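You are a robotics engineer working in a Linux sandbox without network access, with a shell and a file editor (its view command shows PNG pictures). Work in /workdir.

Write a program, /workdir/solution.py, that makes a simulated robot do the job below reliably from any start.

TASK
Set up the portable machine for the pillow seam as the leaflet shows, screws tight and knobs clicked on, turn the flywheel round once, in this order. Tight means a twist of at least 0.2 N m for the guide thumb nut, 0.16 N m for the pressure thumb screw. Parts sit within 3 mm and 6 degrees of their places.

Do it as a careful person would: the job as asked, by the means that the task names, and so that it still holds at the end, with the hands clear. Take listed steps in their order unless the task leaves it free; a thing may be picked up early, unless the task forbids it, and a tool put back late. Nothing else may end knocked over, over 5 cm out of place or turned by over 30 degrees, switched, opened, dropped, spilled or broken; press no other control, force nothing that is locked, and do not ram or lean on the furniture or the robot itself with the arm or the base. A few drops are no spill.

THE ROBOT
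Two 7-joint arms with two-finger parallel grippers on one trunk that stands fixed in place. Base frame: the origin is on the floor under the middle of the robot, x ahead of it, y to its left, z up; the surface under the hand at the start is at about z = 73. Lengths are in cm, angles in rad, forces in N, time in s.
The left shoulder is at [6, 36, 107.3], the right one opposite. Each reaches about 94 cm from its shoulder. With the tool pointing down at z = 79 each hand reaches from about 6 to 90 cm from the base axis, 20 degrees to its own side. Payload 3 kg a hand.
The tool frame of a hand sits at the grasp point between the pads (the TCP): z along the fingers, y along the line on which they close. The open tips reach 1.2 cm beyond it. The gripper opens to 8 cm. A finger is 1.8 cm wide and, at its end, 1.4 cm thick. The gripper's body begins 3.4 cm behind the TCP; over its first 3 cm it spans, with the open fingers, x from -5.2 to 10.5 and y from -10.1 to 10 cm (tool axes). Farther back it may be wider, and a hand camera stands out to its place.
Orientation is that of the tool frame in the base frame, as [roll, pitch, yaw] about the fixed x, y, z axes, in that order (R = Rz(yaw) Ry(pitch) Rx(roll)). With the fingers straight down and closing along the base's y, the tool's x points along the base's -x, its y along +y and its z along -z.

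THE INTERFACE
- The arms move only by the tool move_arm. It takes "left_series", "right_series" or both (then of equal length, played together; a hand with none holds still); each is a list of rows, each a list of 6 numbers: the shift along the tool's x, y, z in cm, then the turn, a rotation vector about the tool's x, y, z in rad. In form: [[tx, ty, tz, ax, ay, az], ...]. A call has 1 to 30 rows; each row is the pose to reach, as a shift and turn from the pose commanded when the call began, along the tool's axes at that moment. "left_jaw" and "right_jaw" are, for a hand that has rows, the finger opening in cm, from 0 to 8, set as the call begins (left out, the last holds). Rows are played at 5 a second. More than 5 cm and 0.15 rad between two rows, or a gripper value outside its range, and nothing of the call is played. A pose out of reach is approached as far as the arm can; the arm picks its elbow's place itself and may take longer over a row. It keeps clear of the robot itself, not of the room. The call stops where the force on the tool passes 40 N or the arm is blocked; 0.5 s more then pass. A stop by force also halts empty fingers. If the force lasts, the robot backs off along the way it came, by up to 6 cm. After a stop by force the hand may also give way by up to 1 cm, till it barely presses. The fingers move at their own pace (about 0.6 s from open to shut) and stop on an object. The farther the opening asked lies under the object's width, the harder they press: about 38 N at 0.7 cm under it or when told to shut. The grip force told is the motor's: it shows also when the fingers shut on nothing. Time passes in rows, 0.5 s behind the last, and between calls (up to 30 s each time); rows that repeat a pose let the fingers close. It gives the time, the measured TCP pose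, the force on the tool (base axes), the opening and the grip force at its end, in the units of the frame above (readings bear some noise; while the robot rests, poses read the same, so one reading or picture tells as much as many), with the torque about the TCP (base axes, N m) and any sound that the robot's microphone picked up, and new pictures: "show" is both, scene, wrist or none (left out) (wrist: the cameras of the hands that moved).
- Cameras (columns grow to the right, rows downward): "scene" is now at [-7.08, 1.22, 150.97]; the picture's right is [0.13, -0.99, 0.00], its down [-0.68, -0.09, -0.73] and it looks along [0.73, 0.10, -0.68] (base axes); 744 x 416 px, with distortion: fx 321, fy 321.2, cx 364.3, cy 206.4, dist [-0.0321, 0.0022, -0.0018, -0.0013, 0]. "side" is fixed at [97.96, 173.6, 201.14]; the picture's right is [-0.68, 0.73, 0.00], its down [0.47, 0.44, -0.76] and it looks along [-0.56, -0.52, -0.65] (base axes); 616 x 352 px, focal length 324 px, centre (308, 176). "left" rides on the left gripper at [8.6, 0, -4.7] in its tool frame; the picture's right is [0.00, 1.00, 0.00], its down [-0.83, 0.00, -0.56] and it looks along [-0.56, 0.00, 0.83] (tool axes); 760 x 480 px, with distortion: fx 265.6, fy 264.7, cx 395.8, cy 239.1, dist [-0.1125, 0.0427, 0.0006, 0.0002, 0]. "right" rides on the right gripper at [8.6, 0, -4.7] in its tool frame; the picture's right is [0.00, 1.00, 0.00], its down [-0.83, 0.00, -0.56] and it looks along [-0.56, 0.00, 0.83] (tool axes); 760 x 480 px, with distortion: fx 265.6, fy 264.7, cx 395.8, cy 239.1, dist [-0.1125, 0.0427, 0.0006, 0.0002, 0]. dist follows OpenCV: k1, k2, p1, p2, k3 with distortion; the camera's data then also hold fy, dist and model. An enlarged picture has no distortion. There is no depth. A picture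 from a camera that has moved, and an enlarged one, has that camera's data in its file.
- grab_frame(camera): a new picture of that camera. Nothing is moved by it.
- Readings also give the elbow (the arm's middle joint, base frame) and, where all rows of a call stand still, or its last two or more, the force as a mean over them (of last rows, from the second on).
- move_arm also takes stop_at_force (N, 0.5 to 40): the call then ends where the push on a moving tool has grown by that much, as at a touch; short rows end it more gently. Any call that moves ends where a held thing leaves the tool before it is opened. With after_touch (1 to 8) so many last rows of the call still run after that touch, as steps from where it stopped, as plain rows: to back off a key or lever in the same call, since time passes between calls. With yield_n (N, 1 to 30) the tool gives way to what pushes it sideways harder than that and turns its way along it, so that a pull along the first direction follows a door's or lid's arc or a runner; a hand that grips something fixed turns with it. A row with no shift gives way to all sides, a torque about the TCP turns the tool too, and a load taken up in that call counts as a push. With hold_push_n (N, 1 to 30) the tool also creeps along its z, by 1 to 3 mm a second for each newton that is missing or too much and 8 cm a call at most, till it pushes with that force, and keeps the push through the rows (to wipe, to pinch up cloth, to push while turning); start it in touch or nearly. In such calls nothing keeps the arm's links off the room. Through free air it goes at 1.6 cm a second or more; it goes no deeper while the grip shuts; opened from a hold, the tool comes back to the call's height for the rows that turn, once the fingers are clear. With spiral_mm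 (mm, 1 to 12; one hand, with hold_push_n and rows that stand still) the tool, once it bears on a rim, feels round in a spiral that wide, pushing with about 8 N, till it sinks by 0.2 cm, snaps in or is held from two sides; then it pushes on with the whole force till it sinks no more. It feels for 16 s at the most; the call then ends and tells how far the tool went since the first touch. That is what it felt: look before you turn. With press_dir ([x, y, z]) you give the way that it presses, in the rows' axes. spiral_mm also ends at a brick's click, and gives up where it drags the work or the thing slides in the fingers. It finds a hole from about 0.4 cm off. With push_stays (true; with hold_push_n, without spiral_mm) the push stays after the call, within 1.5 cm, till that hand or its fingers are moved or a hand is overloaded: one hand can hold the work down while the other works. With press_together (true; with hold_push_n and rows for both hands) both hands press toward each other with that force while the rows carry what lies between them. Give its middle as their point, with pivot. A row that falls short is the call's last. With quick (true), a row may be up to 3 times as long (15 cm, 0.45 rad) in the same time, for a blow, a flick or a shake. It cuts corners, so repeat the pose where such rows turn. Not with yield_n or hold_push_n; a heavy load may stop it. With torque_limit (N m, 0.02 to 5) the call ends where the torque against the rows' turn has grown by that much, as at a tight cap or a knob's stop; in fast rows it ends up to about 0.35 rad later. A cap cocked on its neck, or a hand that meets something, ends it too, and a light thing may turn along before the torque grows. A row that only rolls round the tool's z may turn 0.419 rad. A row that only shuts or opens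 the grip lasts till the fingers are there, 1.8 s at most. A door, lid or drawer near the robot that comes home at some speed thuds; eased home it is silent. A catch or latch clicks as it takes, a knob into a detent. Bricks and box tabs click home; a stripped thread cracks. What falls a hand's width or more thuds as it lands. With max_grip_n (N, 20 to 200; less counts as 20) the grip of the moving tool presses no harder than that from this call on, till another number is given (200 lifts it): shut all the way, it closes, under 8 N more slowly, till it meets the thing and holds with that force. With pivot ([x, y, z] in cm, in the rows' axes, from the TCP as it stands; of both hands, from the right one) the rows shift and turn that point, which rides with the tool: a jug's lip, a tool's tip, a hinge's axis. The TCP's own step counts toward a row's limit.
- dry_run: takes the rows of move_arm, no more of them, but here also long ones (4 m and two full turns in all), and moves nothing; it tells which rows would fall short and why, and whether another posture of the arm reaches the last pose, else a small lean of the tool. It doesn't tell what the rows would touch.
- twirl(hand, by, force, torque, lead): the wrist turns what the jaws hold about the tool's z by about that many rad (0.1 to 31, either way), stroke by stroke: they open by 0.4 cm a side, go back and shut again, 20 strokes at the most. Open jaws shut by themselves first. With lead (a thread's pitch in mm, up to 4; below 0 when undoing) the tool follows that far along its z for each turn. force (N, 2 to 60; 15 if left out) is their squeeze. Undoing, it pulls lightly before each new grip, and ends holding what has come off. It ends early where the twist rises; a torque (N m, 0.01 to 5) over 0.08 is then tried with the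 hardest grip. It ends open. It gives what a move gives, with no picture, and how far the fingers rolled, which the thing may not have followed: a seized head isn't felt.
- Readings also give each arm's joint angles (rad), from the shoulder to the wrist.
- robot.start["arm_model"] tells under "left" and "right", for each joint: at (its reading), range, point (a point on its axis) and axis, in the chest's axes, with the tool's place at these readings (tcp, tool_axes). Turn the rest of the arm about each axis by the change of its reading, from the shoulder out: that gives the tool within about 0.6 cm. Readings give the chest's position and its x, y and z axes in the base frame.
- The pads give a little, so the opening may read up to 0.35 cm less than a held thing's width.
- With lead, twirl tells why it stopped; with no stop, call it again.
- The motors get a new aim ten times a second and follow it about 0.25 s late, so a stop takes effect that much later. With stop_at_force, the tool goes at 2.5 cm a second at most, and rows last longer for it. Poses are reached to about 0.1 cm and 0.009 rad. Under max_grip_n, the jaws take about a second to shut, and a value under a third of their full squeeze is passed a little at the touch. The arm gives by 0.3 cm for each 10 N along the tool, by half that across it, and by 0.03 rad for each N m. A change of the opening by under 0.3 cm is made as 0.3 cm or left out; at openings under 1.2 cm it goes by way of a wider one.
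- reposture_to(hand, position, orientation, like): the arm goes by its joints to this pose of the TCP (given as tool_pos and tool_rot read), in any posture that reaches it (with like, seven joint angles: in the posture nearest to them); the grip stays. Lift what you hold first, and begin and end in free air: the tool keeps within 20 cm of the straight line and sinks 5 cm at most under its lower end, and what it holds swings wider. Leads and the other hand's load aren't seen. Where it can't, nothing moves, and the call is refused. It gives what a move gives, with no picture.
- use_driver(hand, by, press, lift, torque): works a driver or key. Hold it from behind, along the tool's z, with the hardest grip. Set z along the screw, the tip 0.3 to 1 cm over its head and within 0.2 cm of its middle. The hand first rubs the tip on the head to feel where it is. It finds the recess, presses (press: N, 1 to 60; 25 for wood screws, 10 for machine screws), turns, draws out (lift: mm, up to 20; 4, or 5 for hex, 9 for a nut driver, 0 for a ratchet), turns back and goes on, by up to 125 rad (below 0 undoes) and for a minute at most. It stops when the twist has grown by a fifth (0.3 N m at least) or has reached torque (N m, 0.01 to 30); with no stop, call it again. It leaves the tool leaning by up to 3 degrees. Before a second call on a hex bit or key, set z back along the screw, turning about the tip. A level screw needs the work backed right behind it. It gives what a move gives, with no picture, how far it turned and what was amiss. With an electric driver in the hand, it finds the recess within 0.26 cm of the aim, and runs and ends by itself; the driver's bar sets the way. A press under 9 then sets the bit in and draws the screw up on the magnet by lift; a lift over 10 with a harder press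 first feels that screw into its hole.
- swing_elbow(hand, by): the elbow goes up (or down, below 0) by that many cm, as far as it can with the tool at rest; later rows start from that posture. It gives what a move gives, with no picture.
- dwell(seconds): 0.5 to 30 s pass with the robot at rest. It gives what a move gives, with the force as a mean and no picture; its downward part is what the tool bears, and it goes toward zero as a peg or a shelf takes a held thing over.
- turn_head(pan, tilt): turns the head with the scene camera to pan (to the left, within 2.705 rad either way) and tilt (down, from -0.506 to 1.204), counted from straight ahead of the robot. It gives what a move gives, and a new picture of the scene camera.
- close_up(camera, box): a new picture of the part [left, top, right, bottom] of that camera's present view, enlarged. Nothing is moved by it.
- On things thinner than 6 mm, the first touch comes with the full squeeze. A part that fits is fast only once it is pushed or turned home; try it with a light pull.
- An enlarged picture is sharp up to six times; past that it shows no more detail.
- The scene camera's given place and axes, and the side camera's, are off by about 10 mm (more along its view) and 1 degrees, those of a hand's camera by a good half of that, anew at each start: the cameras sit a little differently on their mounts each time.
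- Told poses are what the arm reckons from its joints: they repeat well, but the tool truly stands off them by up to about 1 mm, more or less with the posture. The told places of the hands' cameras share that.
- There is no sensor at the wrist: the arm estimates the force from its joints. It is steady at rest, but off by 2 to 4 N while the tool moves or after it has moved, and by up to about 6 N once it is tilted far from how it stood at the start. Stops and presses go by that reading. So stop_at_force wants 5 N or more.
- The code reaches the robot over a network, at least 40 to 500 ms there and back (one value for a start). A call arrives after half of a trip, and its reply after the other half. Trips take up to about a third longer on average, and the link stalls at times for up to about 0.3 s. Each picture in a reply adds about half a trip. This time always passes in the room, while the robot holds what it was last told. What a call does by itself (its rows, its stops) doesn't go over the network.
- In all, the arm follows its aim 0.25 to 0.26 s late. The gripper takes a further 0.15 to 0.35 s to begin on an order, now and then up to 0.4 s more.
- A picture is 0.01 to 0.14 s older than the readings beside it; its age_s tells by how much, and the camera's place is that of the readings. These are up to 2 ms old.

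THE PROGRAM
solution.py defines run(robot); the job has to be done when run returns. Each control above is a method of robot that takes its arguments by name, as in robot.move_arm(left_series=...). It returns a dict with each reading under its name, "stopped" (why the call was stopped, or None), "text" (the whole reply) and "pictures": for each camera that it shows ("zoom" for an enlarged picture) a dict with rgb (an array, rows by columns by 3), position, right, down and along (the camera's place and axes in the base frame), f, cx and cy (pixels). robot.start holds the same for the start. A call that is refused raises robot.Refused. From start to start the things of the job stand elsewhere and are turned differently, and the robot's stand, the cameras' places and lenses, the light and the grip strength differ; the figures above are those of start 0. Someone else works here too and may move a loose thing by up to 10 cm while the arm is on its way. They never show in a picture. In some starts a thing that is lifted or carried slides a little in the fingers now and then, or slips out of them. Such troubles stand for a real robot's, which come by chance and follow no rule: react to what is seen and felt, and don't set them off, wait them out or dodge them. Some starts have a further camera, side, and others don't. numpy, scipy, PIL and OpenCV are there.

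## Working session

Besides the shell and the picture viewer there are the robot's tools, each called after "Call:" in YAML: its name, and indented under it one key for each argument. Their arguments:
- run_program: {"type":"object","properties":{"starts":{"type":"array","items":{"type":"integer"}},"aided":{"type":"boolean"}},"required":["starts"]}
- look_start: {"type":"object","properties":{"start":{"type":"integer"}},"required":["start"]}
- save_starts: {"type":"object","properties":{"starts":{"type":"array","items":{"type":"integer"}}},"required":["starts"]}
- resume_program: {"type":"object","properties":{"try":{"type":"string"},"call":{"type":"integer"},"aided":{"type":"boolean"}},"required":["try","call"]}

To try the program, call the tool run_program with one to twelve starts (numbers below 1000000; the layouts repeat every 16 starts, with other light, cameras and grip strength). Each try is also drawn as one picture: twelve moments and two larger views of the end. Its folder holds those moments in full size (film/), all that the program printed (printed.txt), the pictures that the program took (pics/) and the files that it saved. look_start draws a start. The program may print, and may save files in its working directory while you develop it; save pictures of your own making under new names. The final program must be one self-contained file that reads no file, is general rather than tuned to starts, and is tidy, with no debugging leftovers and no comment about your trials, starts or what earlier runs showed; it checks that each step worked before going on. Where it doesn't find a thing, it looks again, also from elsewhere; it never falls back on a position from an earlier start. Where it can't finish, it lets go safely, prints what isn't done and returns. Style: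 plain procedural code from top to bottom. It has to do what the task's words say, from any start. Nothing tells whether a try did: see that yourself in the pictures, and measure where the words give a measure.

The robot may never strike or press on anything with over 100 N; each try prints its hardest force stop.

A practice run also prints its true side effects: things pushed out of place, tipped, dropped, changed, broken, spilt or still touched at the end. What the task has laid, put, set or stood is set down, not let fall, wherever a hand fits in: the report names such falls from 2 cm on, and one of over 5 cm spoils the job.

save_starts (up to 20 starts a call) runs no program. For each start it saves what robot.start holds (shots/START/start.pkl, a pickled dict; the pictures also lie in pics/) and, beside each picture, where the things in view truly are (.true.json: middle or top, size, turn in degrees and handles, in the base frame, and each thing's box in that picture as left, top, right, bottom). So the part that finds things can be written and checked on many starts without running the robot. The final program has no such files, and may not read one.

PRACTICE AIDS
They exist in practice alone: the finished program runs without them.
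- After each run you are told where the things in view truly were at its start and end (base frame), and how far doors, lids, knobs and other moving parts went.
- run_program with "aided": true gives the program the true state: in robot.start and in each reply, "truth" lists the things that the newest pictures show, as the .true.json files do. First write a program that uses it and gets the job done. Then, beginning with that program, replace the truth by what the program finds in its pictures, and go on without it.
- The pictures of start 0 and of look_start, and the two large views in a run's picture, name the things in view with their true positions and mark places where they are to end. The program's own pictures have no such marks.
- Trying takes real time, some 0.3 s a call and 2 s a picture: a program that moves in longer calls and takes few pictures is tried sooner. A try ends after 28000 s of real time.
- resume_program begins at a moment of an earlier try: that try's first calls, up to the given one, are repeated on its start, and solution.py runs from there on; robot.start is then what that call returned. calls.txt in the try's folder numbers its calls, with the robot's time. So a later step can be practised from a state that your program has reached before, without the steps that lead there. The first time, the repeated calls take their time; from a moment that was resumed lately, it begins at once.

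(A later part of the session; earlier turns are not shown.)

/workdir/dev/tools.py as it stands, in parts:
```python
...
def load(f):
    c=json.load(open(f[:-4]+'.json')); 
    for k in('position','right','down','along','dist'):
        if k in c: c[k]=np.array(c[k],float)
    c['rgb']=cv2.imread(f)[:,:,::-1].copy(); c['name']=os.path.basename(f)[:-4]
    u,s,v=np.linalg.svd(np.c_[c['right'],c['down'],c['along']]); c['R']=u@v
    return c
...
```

```bash
cd /workdir; D=$(ls -d runs/*start5 | tail -1); echo $D; head -n 30 $D/printed.txt | cut -c1-260
```

```text
runs/012_start5
go [68.24 11.14 81.11] err [-0.11 -0.19 -0.44] [ 0.1 -0.1 -9.8] F [-2.6, -4.1, -2.9] [0.21, 0.2, 0.01] w 2.45 40.1 stopped in row 2 (left hand): the force on the tool changed by as much 
go [68.24 11.09 81.03] err [ 0.   -0.05 -0.08] [-0.1  0.1 -0.1] F [-0.4, -4.2, -3.5] [0.03, 0.16, 0.01] w 2.45 39.8  
   TRUE guide thumb nut [68.1, 11.0, 80.4] [-2.98 -5.    7.4 ] 152.0 0 [79.7, 81.1] 
go [68.34 12.23 81.31] err [-0.01  0.9  -0.24] [0.3 0.4 1.1] F [-3.3, 10.5, -2.1] [0.27, 0.15, 0.27] w 2.21 40.4  
   TRUE guide thumb nut [70.0, 11.8, 80.4] [-3.71 -3.07  7.4 ] -100.0 0 [79.7, 81.1] 
go [68.08 12.06 82.04] err [-0.27  0.73  0.49] [0.2 0.4 0.8] F [-1.6, 0.1, 1.1] [0.41, 0.2, 0.07] w 0.0 29.6 stopped in row 8 (left hand): the torque grew by the amount asked; the 
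   TRUE guide thumb nut [70.0, 11.9, 80.3] [-3.81 -3.07  7.3 ] 154.0 0 [79.6, 81.0] 
fine[0.01] [ 70.4  -14.51  76.5 ] err [ 0.   -0.01  0.  ] [ 0.4 -0.5 -0.2] F [-4.2, -1.0, 1.6] [0.12, -0.71, -0.12] w 4.61 0.1  
go [ 70.47 -14.53  75.6 ] err [ 0.07 -0.03  1.1 ] [ 0.5 -0.5 -0.1] F [-3.7, -0.5, -1.1] [-0.1, -0.68, -0.1] w 4.61 0.0 stopped in row 4 (right hand): the force on the tool changed by as muc 
go [ 70.44 -14.55  75.59] err [-0.03 -0.02 -0.01] [ 0.3 -0.5 -0.2] F [-2.4, -0.6, -0.4] [-0.01, -0.58, -0.13] w 2.98 39.8  
   TRUE tension knob [70.3, -14.6, 84.2] [22.68 -3.69 11.2 ] 133.0 1 [83.3, 85.0] 
go [73.83  6.25 97.33] err [-1.22 -6.17  0.83] [ -0.    0.  -20.7] F [-1.1, 1.0, -0.3] [-0.06, -0.24, 0.11] w 2.98 40.3  {'right hand out of reach, approached as far as the arm can': 'row 10 (row 10: the arm is stretched; short by 1.8 cm and 0.105 rad)'}
go [73.83  6.37 97.24] err [-0.98 -4.82  0.57] [  0.1  -0.  -19.8] F [-0.8, 1.2, 1.5] [-0.33, -0.18, -0.01] w 2.98 39.8  {'right hand out of reach, approached as far as the arm can': 'row 1 (row 1: the arm is stretched; short by 1.5 cm and 0.105 rad)'}
go [73.82  6.46 97.3 ] err [-0.99 -4.75  0.65] [  0.2  -0.1 -19.2] F [-0.5, 0.0, 1.6] [-0.13, -0.2, 0.07] w 2.98 39.4  {'right hand out of reach, approached as far as the arm can': 'row 1 (row 1: the arm is stretched; short by 1.6 cm and 0.105 rad)'}
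go [73.73  6.58 97.23] err [-1.08 -4.65  0.57] [  0.2  -0.1 -18.7] F [0.0, 0.5, -0.6] [-0.22, -0.06, 0.11] w 2.98 39.3  {'right hand out of reach, approached as far as the arm can': 'row 1 (row 1: the arm is stretched; short by 1.5 cm and 0.105 rad)'}
fine[6.347, 6.219, 6.141, 6.035] [73.73  6.58 97.23] err [-1.32 -5.84  0.73] [0. 0. 0.] F [0.0, 0.5, -0.6] [-0.22, -0.06, 0.11] w 2.98 39.3  {'right hand out of reach, approached as far as the arm can': 'row 1 (row 1: the arm is stretched; short by 1.5 cm and 
   TRUE tension knob [73.9, 6.5, 95.4] [ 1.72  0.64 22.4 ] -156.0 1 [94.6, 96.3] 
go [73.74  6.57 96.07] err [ 0.01 -0.01  0.84] [-0.  -0.  -0.1] F [-0.3, 0.6, 1.1] [-0.07, -0.27, 0.0] w 2.98 39.8 stopped in row 18 (right hand): the force on the tool changed by as mu 
   TRUE tension knob [73.9, 6.5, 94.3] [ 1.72  0.64 21.3 ] -156.0 1 [93.5, 95.1] 
go [73.8   6.58 95.94] err [0.06 0.01 1.87] [ 0.4 -0.7 -0.3] F [-6.2, -2.3, 27.6] [-0.3, -0.29, -0.05] w 2.98 39.9  
   TRUE tension knob [73.9, 6.5, 94.3] [ 1.72  0.64 21.3 ] -155.0 0 [93.5, 95.1] 
go [73.92  6.55 95.91] err [ 0.18 -0.02  1.84] [ 0.4 -0.7 -0.3] F [0.4, 1.0, 0.9] [-0.13, -0.05, -0.04] w 4.56 0.0  
   TRUE tension knob [74.0, 6.5, 94.3] [ 1.73  0.74 21.3 ] -155.0 0 [93.5, 95.1] 
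fine[0.155, 0.051, 0.054, 0.108] [ 84.91 -19.84  76.8 ] err [-0.09  0.06  0.  ] [ 0.2 -0.1  0.1] F [-0.6, -0.2, -0.1] [0.04, -0.38, 0.11] w 3.96 0.1  
go [ 84.94 -19.89  74.81] err [0.07 0.04 0.04] [ 0.2 -0.1  0.1] F [-0.7, 1.3, 0.1] [-0.08, -0.44, 0.16] w 3.96 0.1  
go [ 84.92 -19.87  74.76] err [ 0.05  0.06 -0.01] [ 0.2 -0.1  0.1] F [-1.1, 0.5, -0.4] [0.04, -0.44, 0.2] w 2.47 39.9  
   TRUE pressure thumb screw [85.1, -19.9, 85.1] [28.5  10.91 12.1 ] 140.0 0 [84.3, 86.0] 
go [74.61 17.28 97.09] err [-0.24 -0.88  0.09] [ 0.1  0.  -0.4] F [-1.8, -0.3, 0.1] [-0.19, -0.34, 0.09] w 2.47 39.4  {'right hand out of reach, approached as far as the arm can': 'row 9 (row 9: the arm is stretched; short by 0.9 cm and 0.017 rad)'}
go [74.63 17.36 97.09] err [-0.17 -0.63  0.07] [ 0.2  0.1 -0.4] F [-1.5, 0.3, -0.9] [-0.11, -0.4, 0.01] w 2.47 40.2  {'right hand out of reach, approached as far as the arm can': 'row 1 (row 1: the arm is stretched; short by 0.6 cm and 0.0 rad)'}
go [74.52 17.58 96.96] err [-0.29 -0.42 -0.06] [ 0.2 -0.  -0.4] F [-1.6, 0.8, 0.1] [-0.17, -0.29, -0.12] w 2.47 39.9  {'right hand out of reach, approached as far as the arm can': 'row 1 (row 1: the arm is stretched; short by 0.5 cm and 0.0 rad)'}
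```

```bash
cd /workdir && ls && cat dev/base0.py && cat dev/tools.py && cat dev/mont.py && cat summ.py
```

```text
dev
pics
runs
shots
solution.py
start0
summ.py
import numpy as np, cv2, pickle
from scipy.spatial.transform import Rotation as Rot
class S: pass
def Rm(rpy): return Rot.from_euler('xyz',rpy).as_matrix()
def init(robot):
    S.robot=robot; S.last=robot.start
    S.cmd={h:(np.array(robot.start[h+'_tool_pos']),Rm(robot.start[h+'_tool_rot'])) for h in('left','right')}
def pose(h): return np.array(S.last[h+'_tool_pos']),Rm(S.last[h+'_tool_rot'])
DOWN=np.diag([-1.,1,-1])
def down(yaw=0,pitch=0):
    return Rot.from_euler('z',yaw,degrees=True).as_matrix()@Rot.from_euler('y',-pitch,degrees=True).as_matrix()@DOWN
def go(h,p,R=None,jaw=None,step=4.5,**kw):
    p0,R0=pose(h); p=np.array(p,float)
    if R is None: R=R0
    d=R0.T@(p-p0); w=Rot.from_matrix(R0.T@R).as_rotvec()
    n=int(max(1,np.ceil(np.linalg.norm(d)/step),np.ceil(np.linalg.norm(w)/0.14)))
    if n>30:
        go(h,(p+p0)/2,R0@Rot.from_rotvec(w/2).as_matrix(),jaw,step,**kw); return go(h,p,R,jaw,step,**kw)
    a={h+'_series':[list(map(float,np.r_[d,w]*i/n)) for i in range(1,n+1)]}
    if jaw is not None: a[h+'_jaw']=jaw
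    S.last=S.robot.move_arm(**a,**kw)
    extra={k:v for k,v in S.last.items() if not(k.startswith('left_') or k.startswith('right_') or k in('text','pictures','truth','chest position','chest axes','head pan, tilt'))}
    print('go',h,np.round(p,2),'->',S.last[h+'_tool_pos'],S.last[h+'_ft_force'],S.last[h+'_grip_width'],extra)
    return S.last
def proj(c,P):
    d=np.atleast_2d(P)-c['position']; z=d@c['along']; x=d@c['right']/z; y=d@c['down']/z
    if 'dist' in c:
        k1,k2,p1,p2,k3=c['dist']; r=x*x+y*y; g=1+k1*r+k2*r*r+k3*r**3
        x,y=x*g+2*p1*x*y+p2*(r+2*x*x),y*g+p1*(r+2*y*y)+2*p2*x*y
    return np.c_[c['cx']+c['f']*x,c['cy']+c.get('fy',c['f'])*y]
def camnow(h):
    p,R=pose(h); c=dict(S.robot.start['pictures'][h]); c.pop('rgb')
    p0,R0=np.array(S.robot.start[h+'_tool_pos']),Rm(S.robot.start[h+'_tool_rot'])
    for k in('right','down','along'): c[k]=R@R0.T@c[k]
    c['position']=p+R@R0.T@(c['position']-p0); return c
def zoom(h,P,half):
    c=camnow(h); u,v=proj(c,np.array(P,float))[0]
    w=max(127,2*half*c['f']/((np.array(P)-c['position'])@c['along'])); w=min(w,758); hh=w*480/760
    u=np.clip(u,w/2,760-w/2); v=np.clip(v,hh/2,480-hh/2)
    return S.robot.close_up(camera=h,box=[int(u-w/2),int(v-hh/2),int(u+w/2),int(v+hh/2)])
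def view(h,P,dist,yaw,elev,off=25):
    # camera at dist from P, ray elev degrees from straight down; the ray is off degrees from tool z
    R=down(yaw,elev-off); ray=R@np.array([-np.sin(np.radians(off)),0,np.cos(np.radians(off))])
    return go(h,np.array(P)-dist*ray-R@[8.6,0,-4.7],R)
def go(h,p,R=None,jaw=None,step=4.5,quiet=False,astep=0.14,**kw):
    p0,R0=pose(h); p=np.array(p,float)
    if R is None: R=S.cmd[h][1]
    S.cmd[h]=(p,R)
    d=R0.T@(p-p0); w=Rot.from_matrix(R0.T@R).as_rotvec()
    n=int(max(1,np.ceil(np.linalg.norm(d)/step),np.ceil(np.linalg.norm(w)/astep)))
    if n>30:
        r=go(h,(p+p0)/2,R0@Rot.from_rotvec(w/2).as_matrix(),jaw,step,quiet,astep,**kw)
        return r if r['stopped'] else go(h,p,R,jaw,step,quiet,astep,**kw)
    a={h+'_series':[list(map(float,np.r_[d,w]*i/n)) for i in range(1,n+1)]}
    if jaw is not None: a[h+'_jaw']=jaw
    S.last=S.robot.move_arm(**a,**kw)
    if not quiet or S.last['stopped']: rep(h,'go',p,R)
    return S.last
def rep(h,tag,p=None,R=None):
    extra={k:v for k,v in S.last.items() if not(k.startswith('left_') or k.startswith('right_') or 'joints allow' in k or k.startswith('stopped') or k in('time','text','pictures','truth','chest position','chest axes','head pan, tilt'))}
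    p1,R1=pose(h)
    print(tag,p1,*(['err',np.round(p1-p,2),np.round(Rot.from_matrix(R1@R.T).as_rotvec(degrees=True),1)] if p is not None else []),'F',S.last[h+'_ft_force'],S.last[h+'_ft_torque'],'w',S.last[h+'_grip_width'],S.last[h+'_gripper_force'],(S.last['stopped'] or '')[:70],extra or '')
def fine(h,p,R=None,**kw):
    go(h,p,R,quiet=True,**kw)
    for i in range(3):
        if np.linalg.norm(pose(h)[0]-p)<0.025: break
        go(h,p,R,quiet=True)
    rep(h,'fine%d'%i,*S.cmd[h])
RZ=Rot.from_euler('z',-88,degrees=True).as_matrix()
def M(x,y,z): return np.array([73.2,8.2,73])+RZ@[x,y,z]
def tr(n):
    t=[t for t in S.last['truth'] if t['name']==n][0]
    return t
def show(n):
    t=tr(n); print('   TRUE',n,t['centre'],np.round((np.array(t['centre'])-M(0,0,0))@RZ,2),t['yaw'],t['tilt'],t['foot_top_z'],{k:v for k,v in t.items() if k not in('name','centre','size','yaw','tilt','foot_top_z','box')} or '')
Z=np.array([0,0,1.])
def xy(n,z): return np.r_[tr(n)['centre'][:2],z]
def pick(h,p,R,w,force=40):
    go(h,np.r_[pose(h)[0][:2],max(pose(h)[0][2],88)],quiet=True)
    go(h,np.r_[p[:2],88],R,jaw=w,quiet=True); fine(h,p+2.5*Z,R); go(h,p,step=0.5,stop_at_force=8)
    go(h,pose(h)[0],jaw=0,max_grip_n=force); go(h,np.r_[p[:2],86],step=2)
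def go(h,p,R=None,jaw=None,step=4.5,quiet=False,astep=0.14,**kw):
    p0,R0=S.cmd[h]; p=np.array(p,float)
    if R is None: R=R0
    d=R0.T@(p-p0); w=Rot.from_matrix(R0.T@R).as_rotvec()
    n=int(max(1,np.ceil(np.linalg.norm(d)/step),np.ceil(np.linalg.norm(w)/astep)))
    if n>30:
        r=go(h,(p+p0)/2,R0@Rot.from_rotvec(w/2).as_matrix(),jaw,step,True,astep,**kw)
        return r if r['stopped'] else go(h,p,R,jaw,step,quiet,astep,**kw)
    a={h+'_series':[list(map(float,np.r_[d,w]*i/n)) for i in range(1,n+1)]}
    if jaw is not None: a[h+'_jaw']=jaw
    S.last=S.robot.move_arm(**a,**kw); S.cmd[h]=(p,R)
    short=any('out of reach' in k for k in S.last)
    if S.last['stopped'] or short or 'hold_push_n' in kw or 'yield_n' in kw: S.cmd[h]=(pose(h)[0],R if np.linalg.norm(w)<1e-3 else pose(h)[1])
    if not quiet or S.last['stopped'] or short: rep(h,'go',p,R)
    return S.last
def fine(h,p,R=None,**kw):
    go(h,p,R,quiet=True,**kw); E=[]
    for i in range(4):
        e=pose(h)[0]-p; E.append(round(float(np.linalg.norm(e)),3))
        if np.linalg.norm(e)<0.03 or i==3: break
        go(h,S.cmd[h][0]-0.8*e,R,quiet=True)
    rep(h,'fine%s'%E,p,S.cmd[h][1])
def rel(h,d,**kw): return go(h,S.cmd[h][0]+d,**kw)
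def pick(h,p,R,w,force=40):
    go(h,np.r_[pose(h)[0][:2],max(pose(h)[0][2],88)],quiet=True)
    go(h,np.r_[p[:2],88],R,jaw=w,quiet=True); fine(h,p+2.*Z,R); rel(h,-2*Z,step=0.5,stop_at_force=8)
    rel(h,0*Z,jaw=0,max_grip_n=force); go(h,np.r_[p[:2],86],step=2,quiet=True)
def camnow(h):
    p,R=pose(h)
    return dict(position=p+R@([8.67,.28,-6.2] if h=='left' else [8.56,.66,-4.6]),right=R@[0,1,0],down=R@[-.827,0,-.562],along=R@[-.562,0,.827],f=265.6,fy=264.7,cx=395.8,cy=239.1,dist=[-0.1125, 0.0427, 0.0006, 0.0002, 0])
def loc(n,x,y,z):
    t=tr(n); return np.r_[t['centre'][:2],t['foot_top_z'][0]]+Rot.from_euler('z',t['yaw'],degrees=True).apply([x,y,z])
import numpy as np, cv2, json, glob, os
from scipy.spatial.transform import Rotation as Rot
from scipy.optimize import least_squares
np.set_printoptions(precision=3,suppress=True,linewidth=160)
def load(f):
    c=json.load(open(f[:-4]+'.json')); 
    for k in('position','right','down','along','dist'):
        if k in c: c[k]=np.array(c[k],float)
    c['rgb']=cv2.imread(f)[:,:,::-1].copy(); c['name']=os.path.basename(f)[:-4]
    u,s,v=np.linalg.svd(np.c_[c['right'],c['down'],c['along']]); c['R']=u@v
    return c
def fix(c,m):
    return c['position']+c['R']@m[:3], c['R']@Rot.from_rotvec(m[3:6]).as_matrix()
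def proj(c,P,m=np.zeros(6)):
    p,R=fix(c,m); d=(np.atleast_2d(P)-p)@R; x=d[:,0]/d[:,2]; y=d[:,1]/d[:,2]
    if 'dist' in c:
        k1,k2,p1,p2,k3=c['dist']; r=x*x+y*y; g=1+k1*r+k2*r*r+k3*r**3
        x,y=x*g+2*p1*x*y+p2*(r+2*x*x),y*g+p1*(r+2*y*y)+2*p2*x*y
    return np.c_[c['cx']+c['f']*x,c['cy']+c.get('fy',c['f'])*y]
def norm(c,uv):
    uv=np.atleast_2d(np.array(uv,float))
    K=np.array([[c['f'],0,c['cx']],[0,c.get('fy',c['f']),c['cy']],[0,0,1]])
    x=cv2.undistortPointsIter(uv[:,None],K,c.get('dist',np.zeros(5)),None,None,(3,50,1e-9))[:,0] if hasattr(cv2,'undistortPointsIter') else cv2.undistortPoints(uv[:,None],K,c.get('dist',np.zeros(5)),criteria=(3,50,1e-9))[:,0]
    d=np.c_[x,np.ones(len(x))]; return d/np.linalg.norm(d,axis=1)[:,None]
def rays(c,uv,m=np.zeros(6)):
    p,R=fix(c,m); return p,norm(c,uv)@R.T
def tri(obs,m):
    A=0;b=0;L=[]
    for c,uv in obs:
        p,d=rays(c,uv,m); Q=np.eye(3)-np.outer(d[0],d[0]); A=A+Q; b=b+Q@p; L.append((Q,p))
    X=np.linalg.solve(A,b); return X,np.array([np.linalg.norm(Q@(X-p)) for Q,p in L])
def onz(c,uv,z,m):
    p,d=rays(c,uv,m); return p+d*((z-p[2])/d[:,2])[:,None]
def siftba(cs):
    sift=cv2.SIFT_create(1500,contrastThreshold=0.02); F=[]
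    for c in cs:
        k,d=sift.detectAndCompute(cv2.cvtColor(c['rgb'],cv2.COLOR_RGB2GRAY),None)
        F.append((norm(c,[np.array(q.pt)-0.25 for q in k]),d))
    pairs=[]
    def res(m,i,j,a,b):
        p,R=fix(cs[i],m);q,S=fix(cs[j],m); n=np.cross(a@R.T,b@S.T); return n@(q-p)/np.linalg.norm(n,axis=1)
    for i in range(len(cs)):
        for j in range(i):
            if np.linalg.norm(cs[i]['position']-cs[j]['position'])<3: continue
            mm=[a for a,b in cv2.BFMatcher().knnMatch(F[i][1],F[j][1],k=2) if a.distance<0.7*b.distance]
            if len(mm)<4: continue
            a=F[i][0][[x.queryIdx for x in mm]];b=F[j][0][[x.trainIdx for x in mm]]
            ok=abs(res(np.zeros(6),i,j,a,b))<1.2
            if ok.sum()>3: pairs.append((i,j,a[ok],b[ok]))
    m=np.zeros(6)
    for fs in(0.3,0.1,0.04):
        r=least_squares(lambda m:np.concatenate([res(m,*p) for p in pairs]),m,loss='cauchy',f_scale=fs,x_scale=[1,1,1,.03,.03,.03]); m=r.x
        print(len(r.fun),m[:3],np.degrees(m[3:]),np.median(abs(r.fun)))
    return m
import sys,cv2,numpy as np
# usage: mont.py out cols scale rot files...
out,cols,scale,rot=sys.argv[1],int(sys.argv[2]),float(sys.argv[3]),int(sys.argv[4])
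ims=[]
for f in sys.argv[5:]:
    im=cv2.imread(f)
    if rot: im=im[::-1,::-1].copy()
    im=cv2.resize(im,None,fx=scale,fy=scale,interpolation=cv2.INTER_AREA if scale<1 else cv2.INTER_CUBIC)
    cv2.putText(im,'/'.join(f.split('/')[-3::2]),(2,11),0,0.4,(0,255,255),1); ims.append(im)
h=max(i.shape[0] for i in ims); w=max(i.shape[1] for i in ims)
rows=(len(ims)+cols-1)//cols
M=np.zeros((rows*h,cols*w,3),np.uint8)
for k,i in enumerate(ims): M[k//cols*h:k//cols*h+i.shape[0],k%cols*w:k%cols*w+i.shape[1]]=i
cv2.imwrite(out,M)
import json,pickle,glob,numpy as np
for s in range(16):
    th={}
    for f in glob.glob(f'shots/{s}/pics/*.true.json'):
        for t in json.load(open(f))['things']: th[t['name']]=t
    d=pickle.load(open(f'shots/{s}/start.pkl','rb'))
    print('START',s,'L',d['left_tool_pos'],d['left_tool_rot'],'R',d['right_tool_pos'],d['right_tool_rot'],d.get('chest position'),d.get('head pan, tilt'))
    for n,t in th.items():
        print('   %-22s'%n,t['centre'],t['size'],t['yaw'],t['tilt'],t['foot_top_z'],{k:v for k,v in t.items() if k not in('name','centre','size','yaw','tilt','foot_top_z','box')})
d=pickle.load(open(f'shots/0/start.pkl','rb'))
for k,v in d.items():
    if k!='pictures': print(k,':',v)
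for k,v in d['pictures'].items(): print(k,{a:(b.shape if a=='rgb' else b) for a,b in v.items()})
```

View /workdir/start0/pics/000_scene.png

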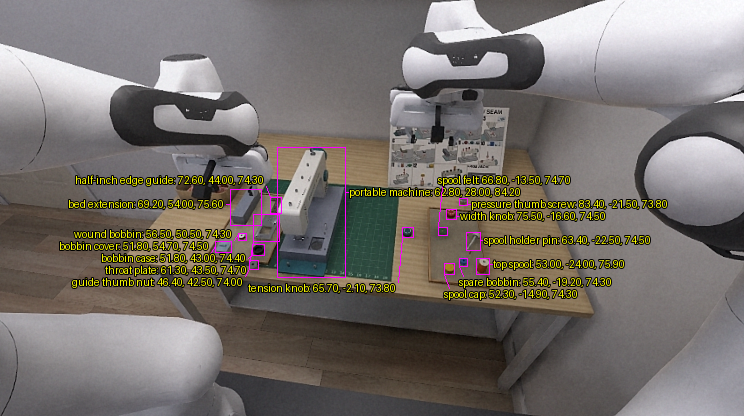

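```bash
cd /workdir && cat solution.py | tail -80; ls runs runs/012*; cat start0/pics/000_scene.json; ls shots/0 shots/0/pics
```

```text
def rep(h,tag,p=None,R=None):
    extra={k:v for k,v in S.last.items() if not(k.startswith('left_') or k.startswith('right_') or 'joints allow' in k or k.startswith('stopped') or k in('time','text','pictures','truth','chest position','chest axes','head pan, tilt'))}
    p1,R1=pose(h)
    print(tag,p1,*(['err',np.round(p1-p,2),np.round(Rot.from_matrix(R1@R.T).as_rotvec(degrees=True),1)] if p is not None else []),'F',S.last[h+'_ft_force'],S.last[h+'_ft_torque'],'w',S.last[h+'_grip_width'],S.last[h+'_gripper_force'],(S.last['stopped'] or '')[:70],extra or '')
def fine(h,p,R=None,**kw):
    go(h,p,R,quiet=True,**kw)
    for i in range(3):
        if np.linalg.norm(pose(h)[0]-p)<0.025: break
        go(h,p,R,quiet=True)
    rep(h,'fine%d'%i,*S.cmd[h])
RZ=Rot.from_euler('z',-88,degrees=True).as_matrix()
def M(x,y,z): return np.array([73.2,8.2,73])+RZ@[x,y,z]
def tr(n):
    t=[t for t in S.last['truth'] if t['name']==n][0]
    return t
def show(n):
    t=tr(n); print('   TRUE',n,t['centre'],np.round((np.array(t['centre'])-M(0,0,0))@RZ,2),t['yaw'],t['tilt'],t['foot_top_z'],{k:v for k,v in t.items() if k not in('name','centre','size','yaw','tilt','foot_top_z','box')} or '')
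Z=np.array([0,0,1.])
def xy(n,z): return np.r_[tr(n)['centre'][:2],z]
def pick(h,p,R,w,force=40):
    go(h,np.r_[pose(h)[0][:2],max(pose(h)[0][2],88)],quiet=True)
    go(h,np.r_[p[:2],88],R,jaw=w,quiet=True); fine(h,p+2.5*Z,R); go(h,p,step=0.5,stop_at_force=8)
    go(h,pose(h)[0],jaw=0,max_grip_n=force); go(h,np.r_[p[:2],86],step=2)
def go(h,p,R=None,jaw=None,step=4.5,quiet=False,astep=0.14,**kw):
    p0,R0=S.cmd[h]; p=np.array(p,float)
    if R is None: R=R0
    d=R0.T@(p-p0); w=Rot.from_matrix(R0.T@R).as_rotvec()
    n=int(max(1,np.ceil(np.linalg.norm(d)/step),np.ceil(np.linalg.norm(w)/astep)))
    if n>30:
        r=go(h,(p+p0)/2,R0@Rot.from_rotvec(w/2).as_matrix(),jaw,step,True,astep,**kw)
        return r if r['stopped'] else go(h,p,R,jaw,step,quiet,astep,**kw)
    a={h+'_series':[list(map(float,np.r_[d,w]*i/n)) for i in range(1,n+1)]}
    if jaw is not None: a[h+'_jaw']=jaw
    S.last=S.robot.move_arm(**a,**kw); S.cmd[h]=(p,R)
    short=any('out of reach' in k for k in S.last)
    if S.last['stopped'] or short or 'hold_push_n' in kw or 'yield_n' in kw: S.cmd[h]=(pose(h)[0],R if np.linalg.norm(w)<1e-3 else pose(h)[1])
    if not quiet or S.last['stopped'] or short: rep(h,'go',p,R)
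    return S.last
def fine(h,p,R=None,**kw):
    go(h,p,R,quiet=True,**kw); E=[]
    for i in range(4):
        e=pose(h)[0]-p; E.append(round(float(np.linalg.norm(e)),3))
        if np.linalg.norm(e)<0.03 or i==3: break
        go(h,S.cmd[h][0]-0.8*e,R,quiet=True)
    rep(h,'fine%s'%E,p,S.cmd[h][1])
def rel(h,d,**kw): return go(h,S.cmd[h][0]+d,**kw)
def pick(h,p,R,w,force=40):
    go(h,np.r_[pose(h)[0][:2],max(pose(h)[0][2],88)],quiet=True)
    go(h,np.r_[p[:2],88],R,jaw=w,quiet=True); fine(h,p+2.*Z,R); rel(h,-2*Z,step=0.5,stop_at_force=8)
    rel(h,0*Z,jaw=0,max_grip_n=force); go(h,np.r_[p[:2],86],step=2,quiet=True)
def camnow(h):
    p,R=pose(h)
    return dict(position=p+R@([8.67,.28,-6.2] if h=='left' else [8.56,.66,-4.6]),right=R@[0,1,0],down=R@[-.827,0,-.562],along=R@[-.562,0,.827],f=265.6,fy=264.7,cx=395.8,cy=239.1,dist=[-0.1125, 0.0427, 0.0006, 0.0002, 0])
def loc(n,x,y,z):
    t=tr(n); return np.r_[t['centre'][:2],t['foot_top_z'][0]]+Rot.from_euler('z',t['yaw'],degrees=True).apply([x,y,z])
def run(robot):
    init(robot); h='left'; n='guide thumb nut'; T=30
    p=np.array([68.35,11.33,81.55])
    go(h,p,down(2+45,T),stop_at_force=6)
    for i in range(36):
        rel(h,0*Z,jaw=0,quiet=True)
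        r=rel(h,0*Z,R=down(2-15,T),torque_limit=0.3,quiet=i%4>0)
        if i%4==0 or r['stopped']: show(n)
        if r['stopped']: break
        rel(h,0*Z,jaw=3.4,quiet=True); go(h,p,R=down(2+45,T),quiet=True)
    rel(h,0*Z,jaw=3.4,quiet=True); rel(h,2*Z,quiet=True); go(h,M(-4,-14,14),quiet=True); go(h,[50,35,105],down(0),quiet=True)
    h='right'
    go(h,[58,-25,103],down(0),quiet=True)
    n='tension knob'
    pick(h,loc(n,0,0,0.3+1.2),down(-90,0),4.6); show(n)
    rel(h,14*Z,quiet=True); fine(h,M(-4.155,2.0,23.5),down(0)); show(n)
    rel(h,-2*Z,stop_at_force=10,step=0.1); show(n)
    rel(h,-2*Z,stop_at_force=32,step=0.1); show(n)
    rel(h,0*Z,jaw=4.6); rel(h,5*Z,quiet=True); show(n)
    n='pressure thumb screw'
    go(h,[70,-25,102],down(0,20),quiet=True)
    pick(h,loc(n,0,0,0.5+1.3),down(0,20),4.); show(n)
    go(h,[72,-22,100],quiet=True); fine(h,M(-9.9,2.0,24),down(30,20)); show(n)
    rel(h,-2*Z,stop_at_force=10,step=0.1); show(n)
    rel(h,0*Z,jaw=4.); show(n)
runs:
002_start0
003_start0
004_start0
005_start5
006_start5
007_start5
008_start5
009_start5
010_start0
010_start5
011_start5
012_start5

runs/012_start5:
calls.txt
film
film.png
pics
printed.txt
solution.py
{"position": [-7.08, 1.22, 150.97], "right": [0.1302, -0.9915, 0.0], "down": [-0.6751, -0.0887, -0.7324], "along": [0.7262, 0.0954, -0.6809], "f": 321.0, "cx": 364.3, "cy": 206.4, "fy": 321.2, "dist": [-0.0321, 0.0022, -0.0018, -0.0013, 0], "model": "radial", "age_s": 0.123}shots/0:
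pics
start.pkl

shots/0/pics:
000_left.json
000_left.png
000_left.true.json
000_right.json
000_right.png
000_right.true.json
000_scene.json
000_scene.png
000_scene.true.json
000_side.json
000_side.png
000_side.true.json
```

```bash
cd /workdir && ls pics; ls runs/002_start0/pics runs/003_start0/pics runs/004_start0/pics runs/005_start5/pics runs/006_start5/pics | grep -v json | tr '\n' ' '; python3 -c "
import pickle
d=pickle.load(open('shots/5/start.pkl','rb'))
for k,v in d.items():
    if k not in('pictures','text'): print(k,':',v)
"
```

```text
a.png
b.png
runs/002_start0/pics: 000_left.png 000_right.png 000_scene.png 000_side.png 001_zoom.png 002_right.png 002_scene.png 003_zoom.png 004_zoom.png 005_zoom.png  runs/003_start0/pics: 000_left.png 000_right.png 000_scene.png 000_side.png 002_right.png 003_zoom.png 004_zoom.png 005_zoom.png 006_zoom.png 008_zoom.png 009_zoom.png 010_zoom.png 011_zoom.png 012_zoom.png  runs/004_start0/pics: 000_left.png 000_right.png 000_scene.png 000_side.png 002_zoom.png 003_zoom.png 004_zoom.png 005_zoom.png 006_zoom.png 008_zoom.png 009_zoom.png 010_zoom.png 011_zoom.png  runs/005_start5/pics: 000_left.png 000_right.png 000_scene.png 000_side.png 003_left.png 004_zoom.png 005_zoom.png 008_left.png 009_zoom.png 010_zoom.png 012_left.png 013_zoom.png 014_zoom.png 017_left.png 018_zoom.png 019_zoom.png 021_left.png 022_zoom.png 023_zoom.png 026_left.png 027_zoom.png 028_zoom.png 029_zoom.png 031_left.png 032_zoom.png 033_zoom.png 034_zoom.png 037_left.png 038_zoom.png 039_zoom.png 040_zoom.png 042_left.png 043_zoom.png 044_zoom.png 045_zoom.png 048_left.png 049_zoom.png 050_zoom.png 051_zoom.png 056_left.png 057_zoom.png 058_zoom.png 061_zoom.png 062_zoom.png  runs/006_start5/pics: 000_left.png 000_right.png 000_scene.png 000_side.png 002_left.png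 003_zoom.png 004_zoom.png 005_zoom.png 006_zoom.png 007_zoom.png 008_zoom.png 011_left.png 012_zoom.png 013_zoom.png 014_zoom.png 015_zoom.png 016_zoom.png 017_zoom.png 019_left.png 020_zoom.png 022_zoom.png 023_zoom.png 024_zoom.png 025_zoom.png 026_zoom.png 028_left.png 029_zoom.png 030_zoom.png 032_zoom.png 033_zoom.png 034_zoom.png 035_zoom.png 039_right.png 040_zoom.png 041_zoom.png 042_zoom.png 043_zoom.png 044_zoom.png 045_zoom.png 046_zoom.png 048_right.png 049_zoom.png 050_zoom.png 052_zoom.png 053_zoom.png 054_zoom.png 055_zoom.png 056_zoom.png 059_right.png 060_zoom.png 061_zoom.png 062_zoom.png 063_zoom.png 064_zoom.png 065_zoom.png 066_zoom.png 104_scene.png stopped : None
time : 0.0
left_tool_pos : [57.98, 23.47, 112.04]
left_tool_rot : [-3.141, -0.002, -3.14]
left_ft_force : [0.0, 0.0, 0.0]
left_ft_torque : [0.0, 0.0, 0.0]
left_grip_width : 7.99
left_gripper_force : 0.2
left_joint angles : [0.115, -0.072, 0.119, 2.025, 0.01, 1.19, 0.232]
left_elbow : [11.68, 34.4, 139.4]
right_tool_pos : [52.45, -19.44, 112.52]
right_tool_rot : [3.142, 0.0, -3.141]
right_ft_force : [0.0, 0.0, 0.0]
right_ft_torque : [0.0, 0.0, 0.0]
right_grip_width : 7.99
right_gripper_force : 0.0
right_joint angles : [0.204, -0.201, 0.129, 2.154, 0.028, 1.189, 0.321]
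right_elbow : [7.41, -34.58, 139.89]
chest position : [0.01, 0.0, 107.3]
chest axes : [[1.0, 0.0, 0.0], [0.0, 1.0, 0.0], [0.0, 0.0, 1.0]]
head pan, tilt : [0.035, 0.723]
arm_model : {'left': {'at': [0.11432, -0.07243, 0.11868, 2.02441, 0.00995, 1.19014, 0.23126], 'range': [[-2.86234, 2.86234], [-1.72788, 1.72788], [-2.86234, 2.86234], [0.10472, 3.03687], [-2.86234, 2.86234], [-0.57596, 3.12414], [-3.64774, 2.07694]], 'point': [[6.0, 36.0, 0.0], [6.0, 36.0, 0.0], [3.73, 36.26, 31.52], [11.74, 34.36, 32.11], [49.41, 25.48, 25.46], [49.41, 25.48, 25.46], [57.97, 23.48, 14.75]], 'axis': [[0.0, 0.0, -1.0], [0.1141, 0.9935, 0.0], [0.0718, -0.0083, -0.9974], [0.2307, 0.973, 0.0086], [-0.9037, 0.211, 0.3725], [0.2271, 0.9739, -0.0006], [0.0011, 0.0004, 1.0]], 'slides': [False, False, False, False, False, False, False], 'tcp': [57.96, 23.48, 4.75], 'tool_axes': [[-1.0, -0.0022, 0.0011], [-0.0022, 1.0, -0.0004], [-0.0011, -0.0004, -1.0]]}, 'right': {'at': [0.20403, -0.20124, 0.12915, 2.15321, 0.0281, 1.18822, 0.32062], 'range': [[-2.86234, 2.86234], [-1.72788, 1.72788], [-2.86234, 2.86234], [0.10472, 3.03687], [-2.86234, 2.86234], [-0.57596, 3.12414], [-3.64774, 2.07694]], 'point': [[6.0, -36.0, 0.0], [6.0, -36.0, 0.0], [-0.19, -37.28, 30.96], [7.45, -34.61, 32.6], [44.11, -22.21, 25.91], [44.11, -22.21, 25.91], [52.46, -19.44, 15.21]], 'axis': [[0.0, 0.0, 1.0], [-0.2026, 0.9793, 0.0], [-0.1957, -0.0405, 0.9798], [-0.3245, 0.9455, -0.0258], [0.8805, 0.292, -0.3734], [-0.3147, 0.9492, 0.0002], [-0.0002, 0.0002, -1.0]], 'slides': [False, False, False, False, False, False, False], 'tcp': [52.46, -19.44, 5.21], 'tool_axes': [[-1.0, 0.0004, 0.0002], [0.0004, 1.0, 0.0002], [-0.0002, 0.0002, -1.0]]}}
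```

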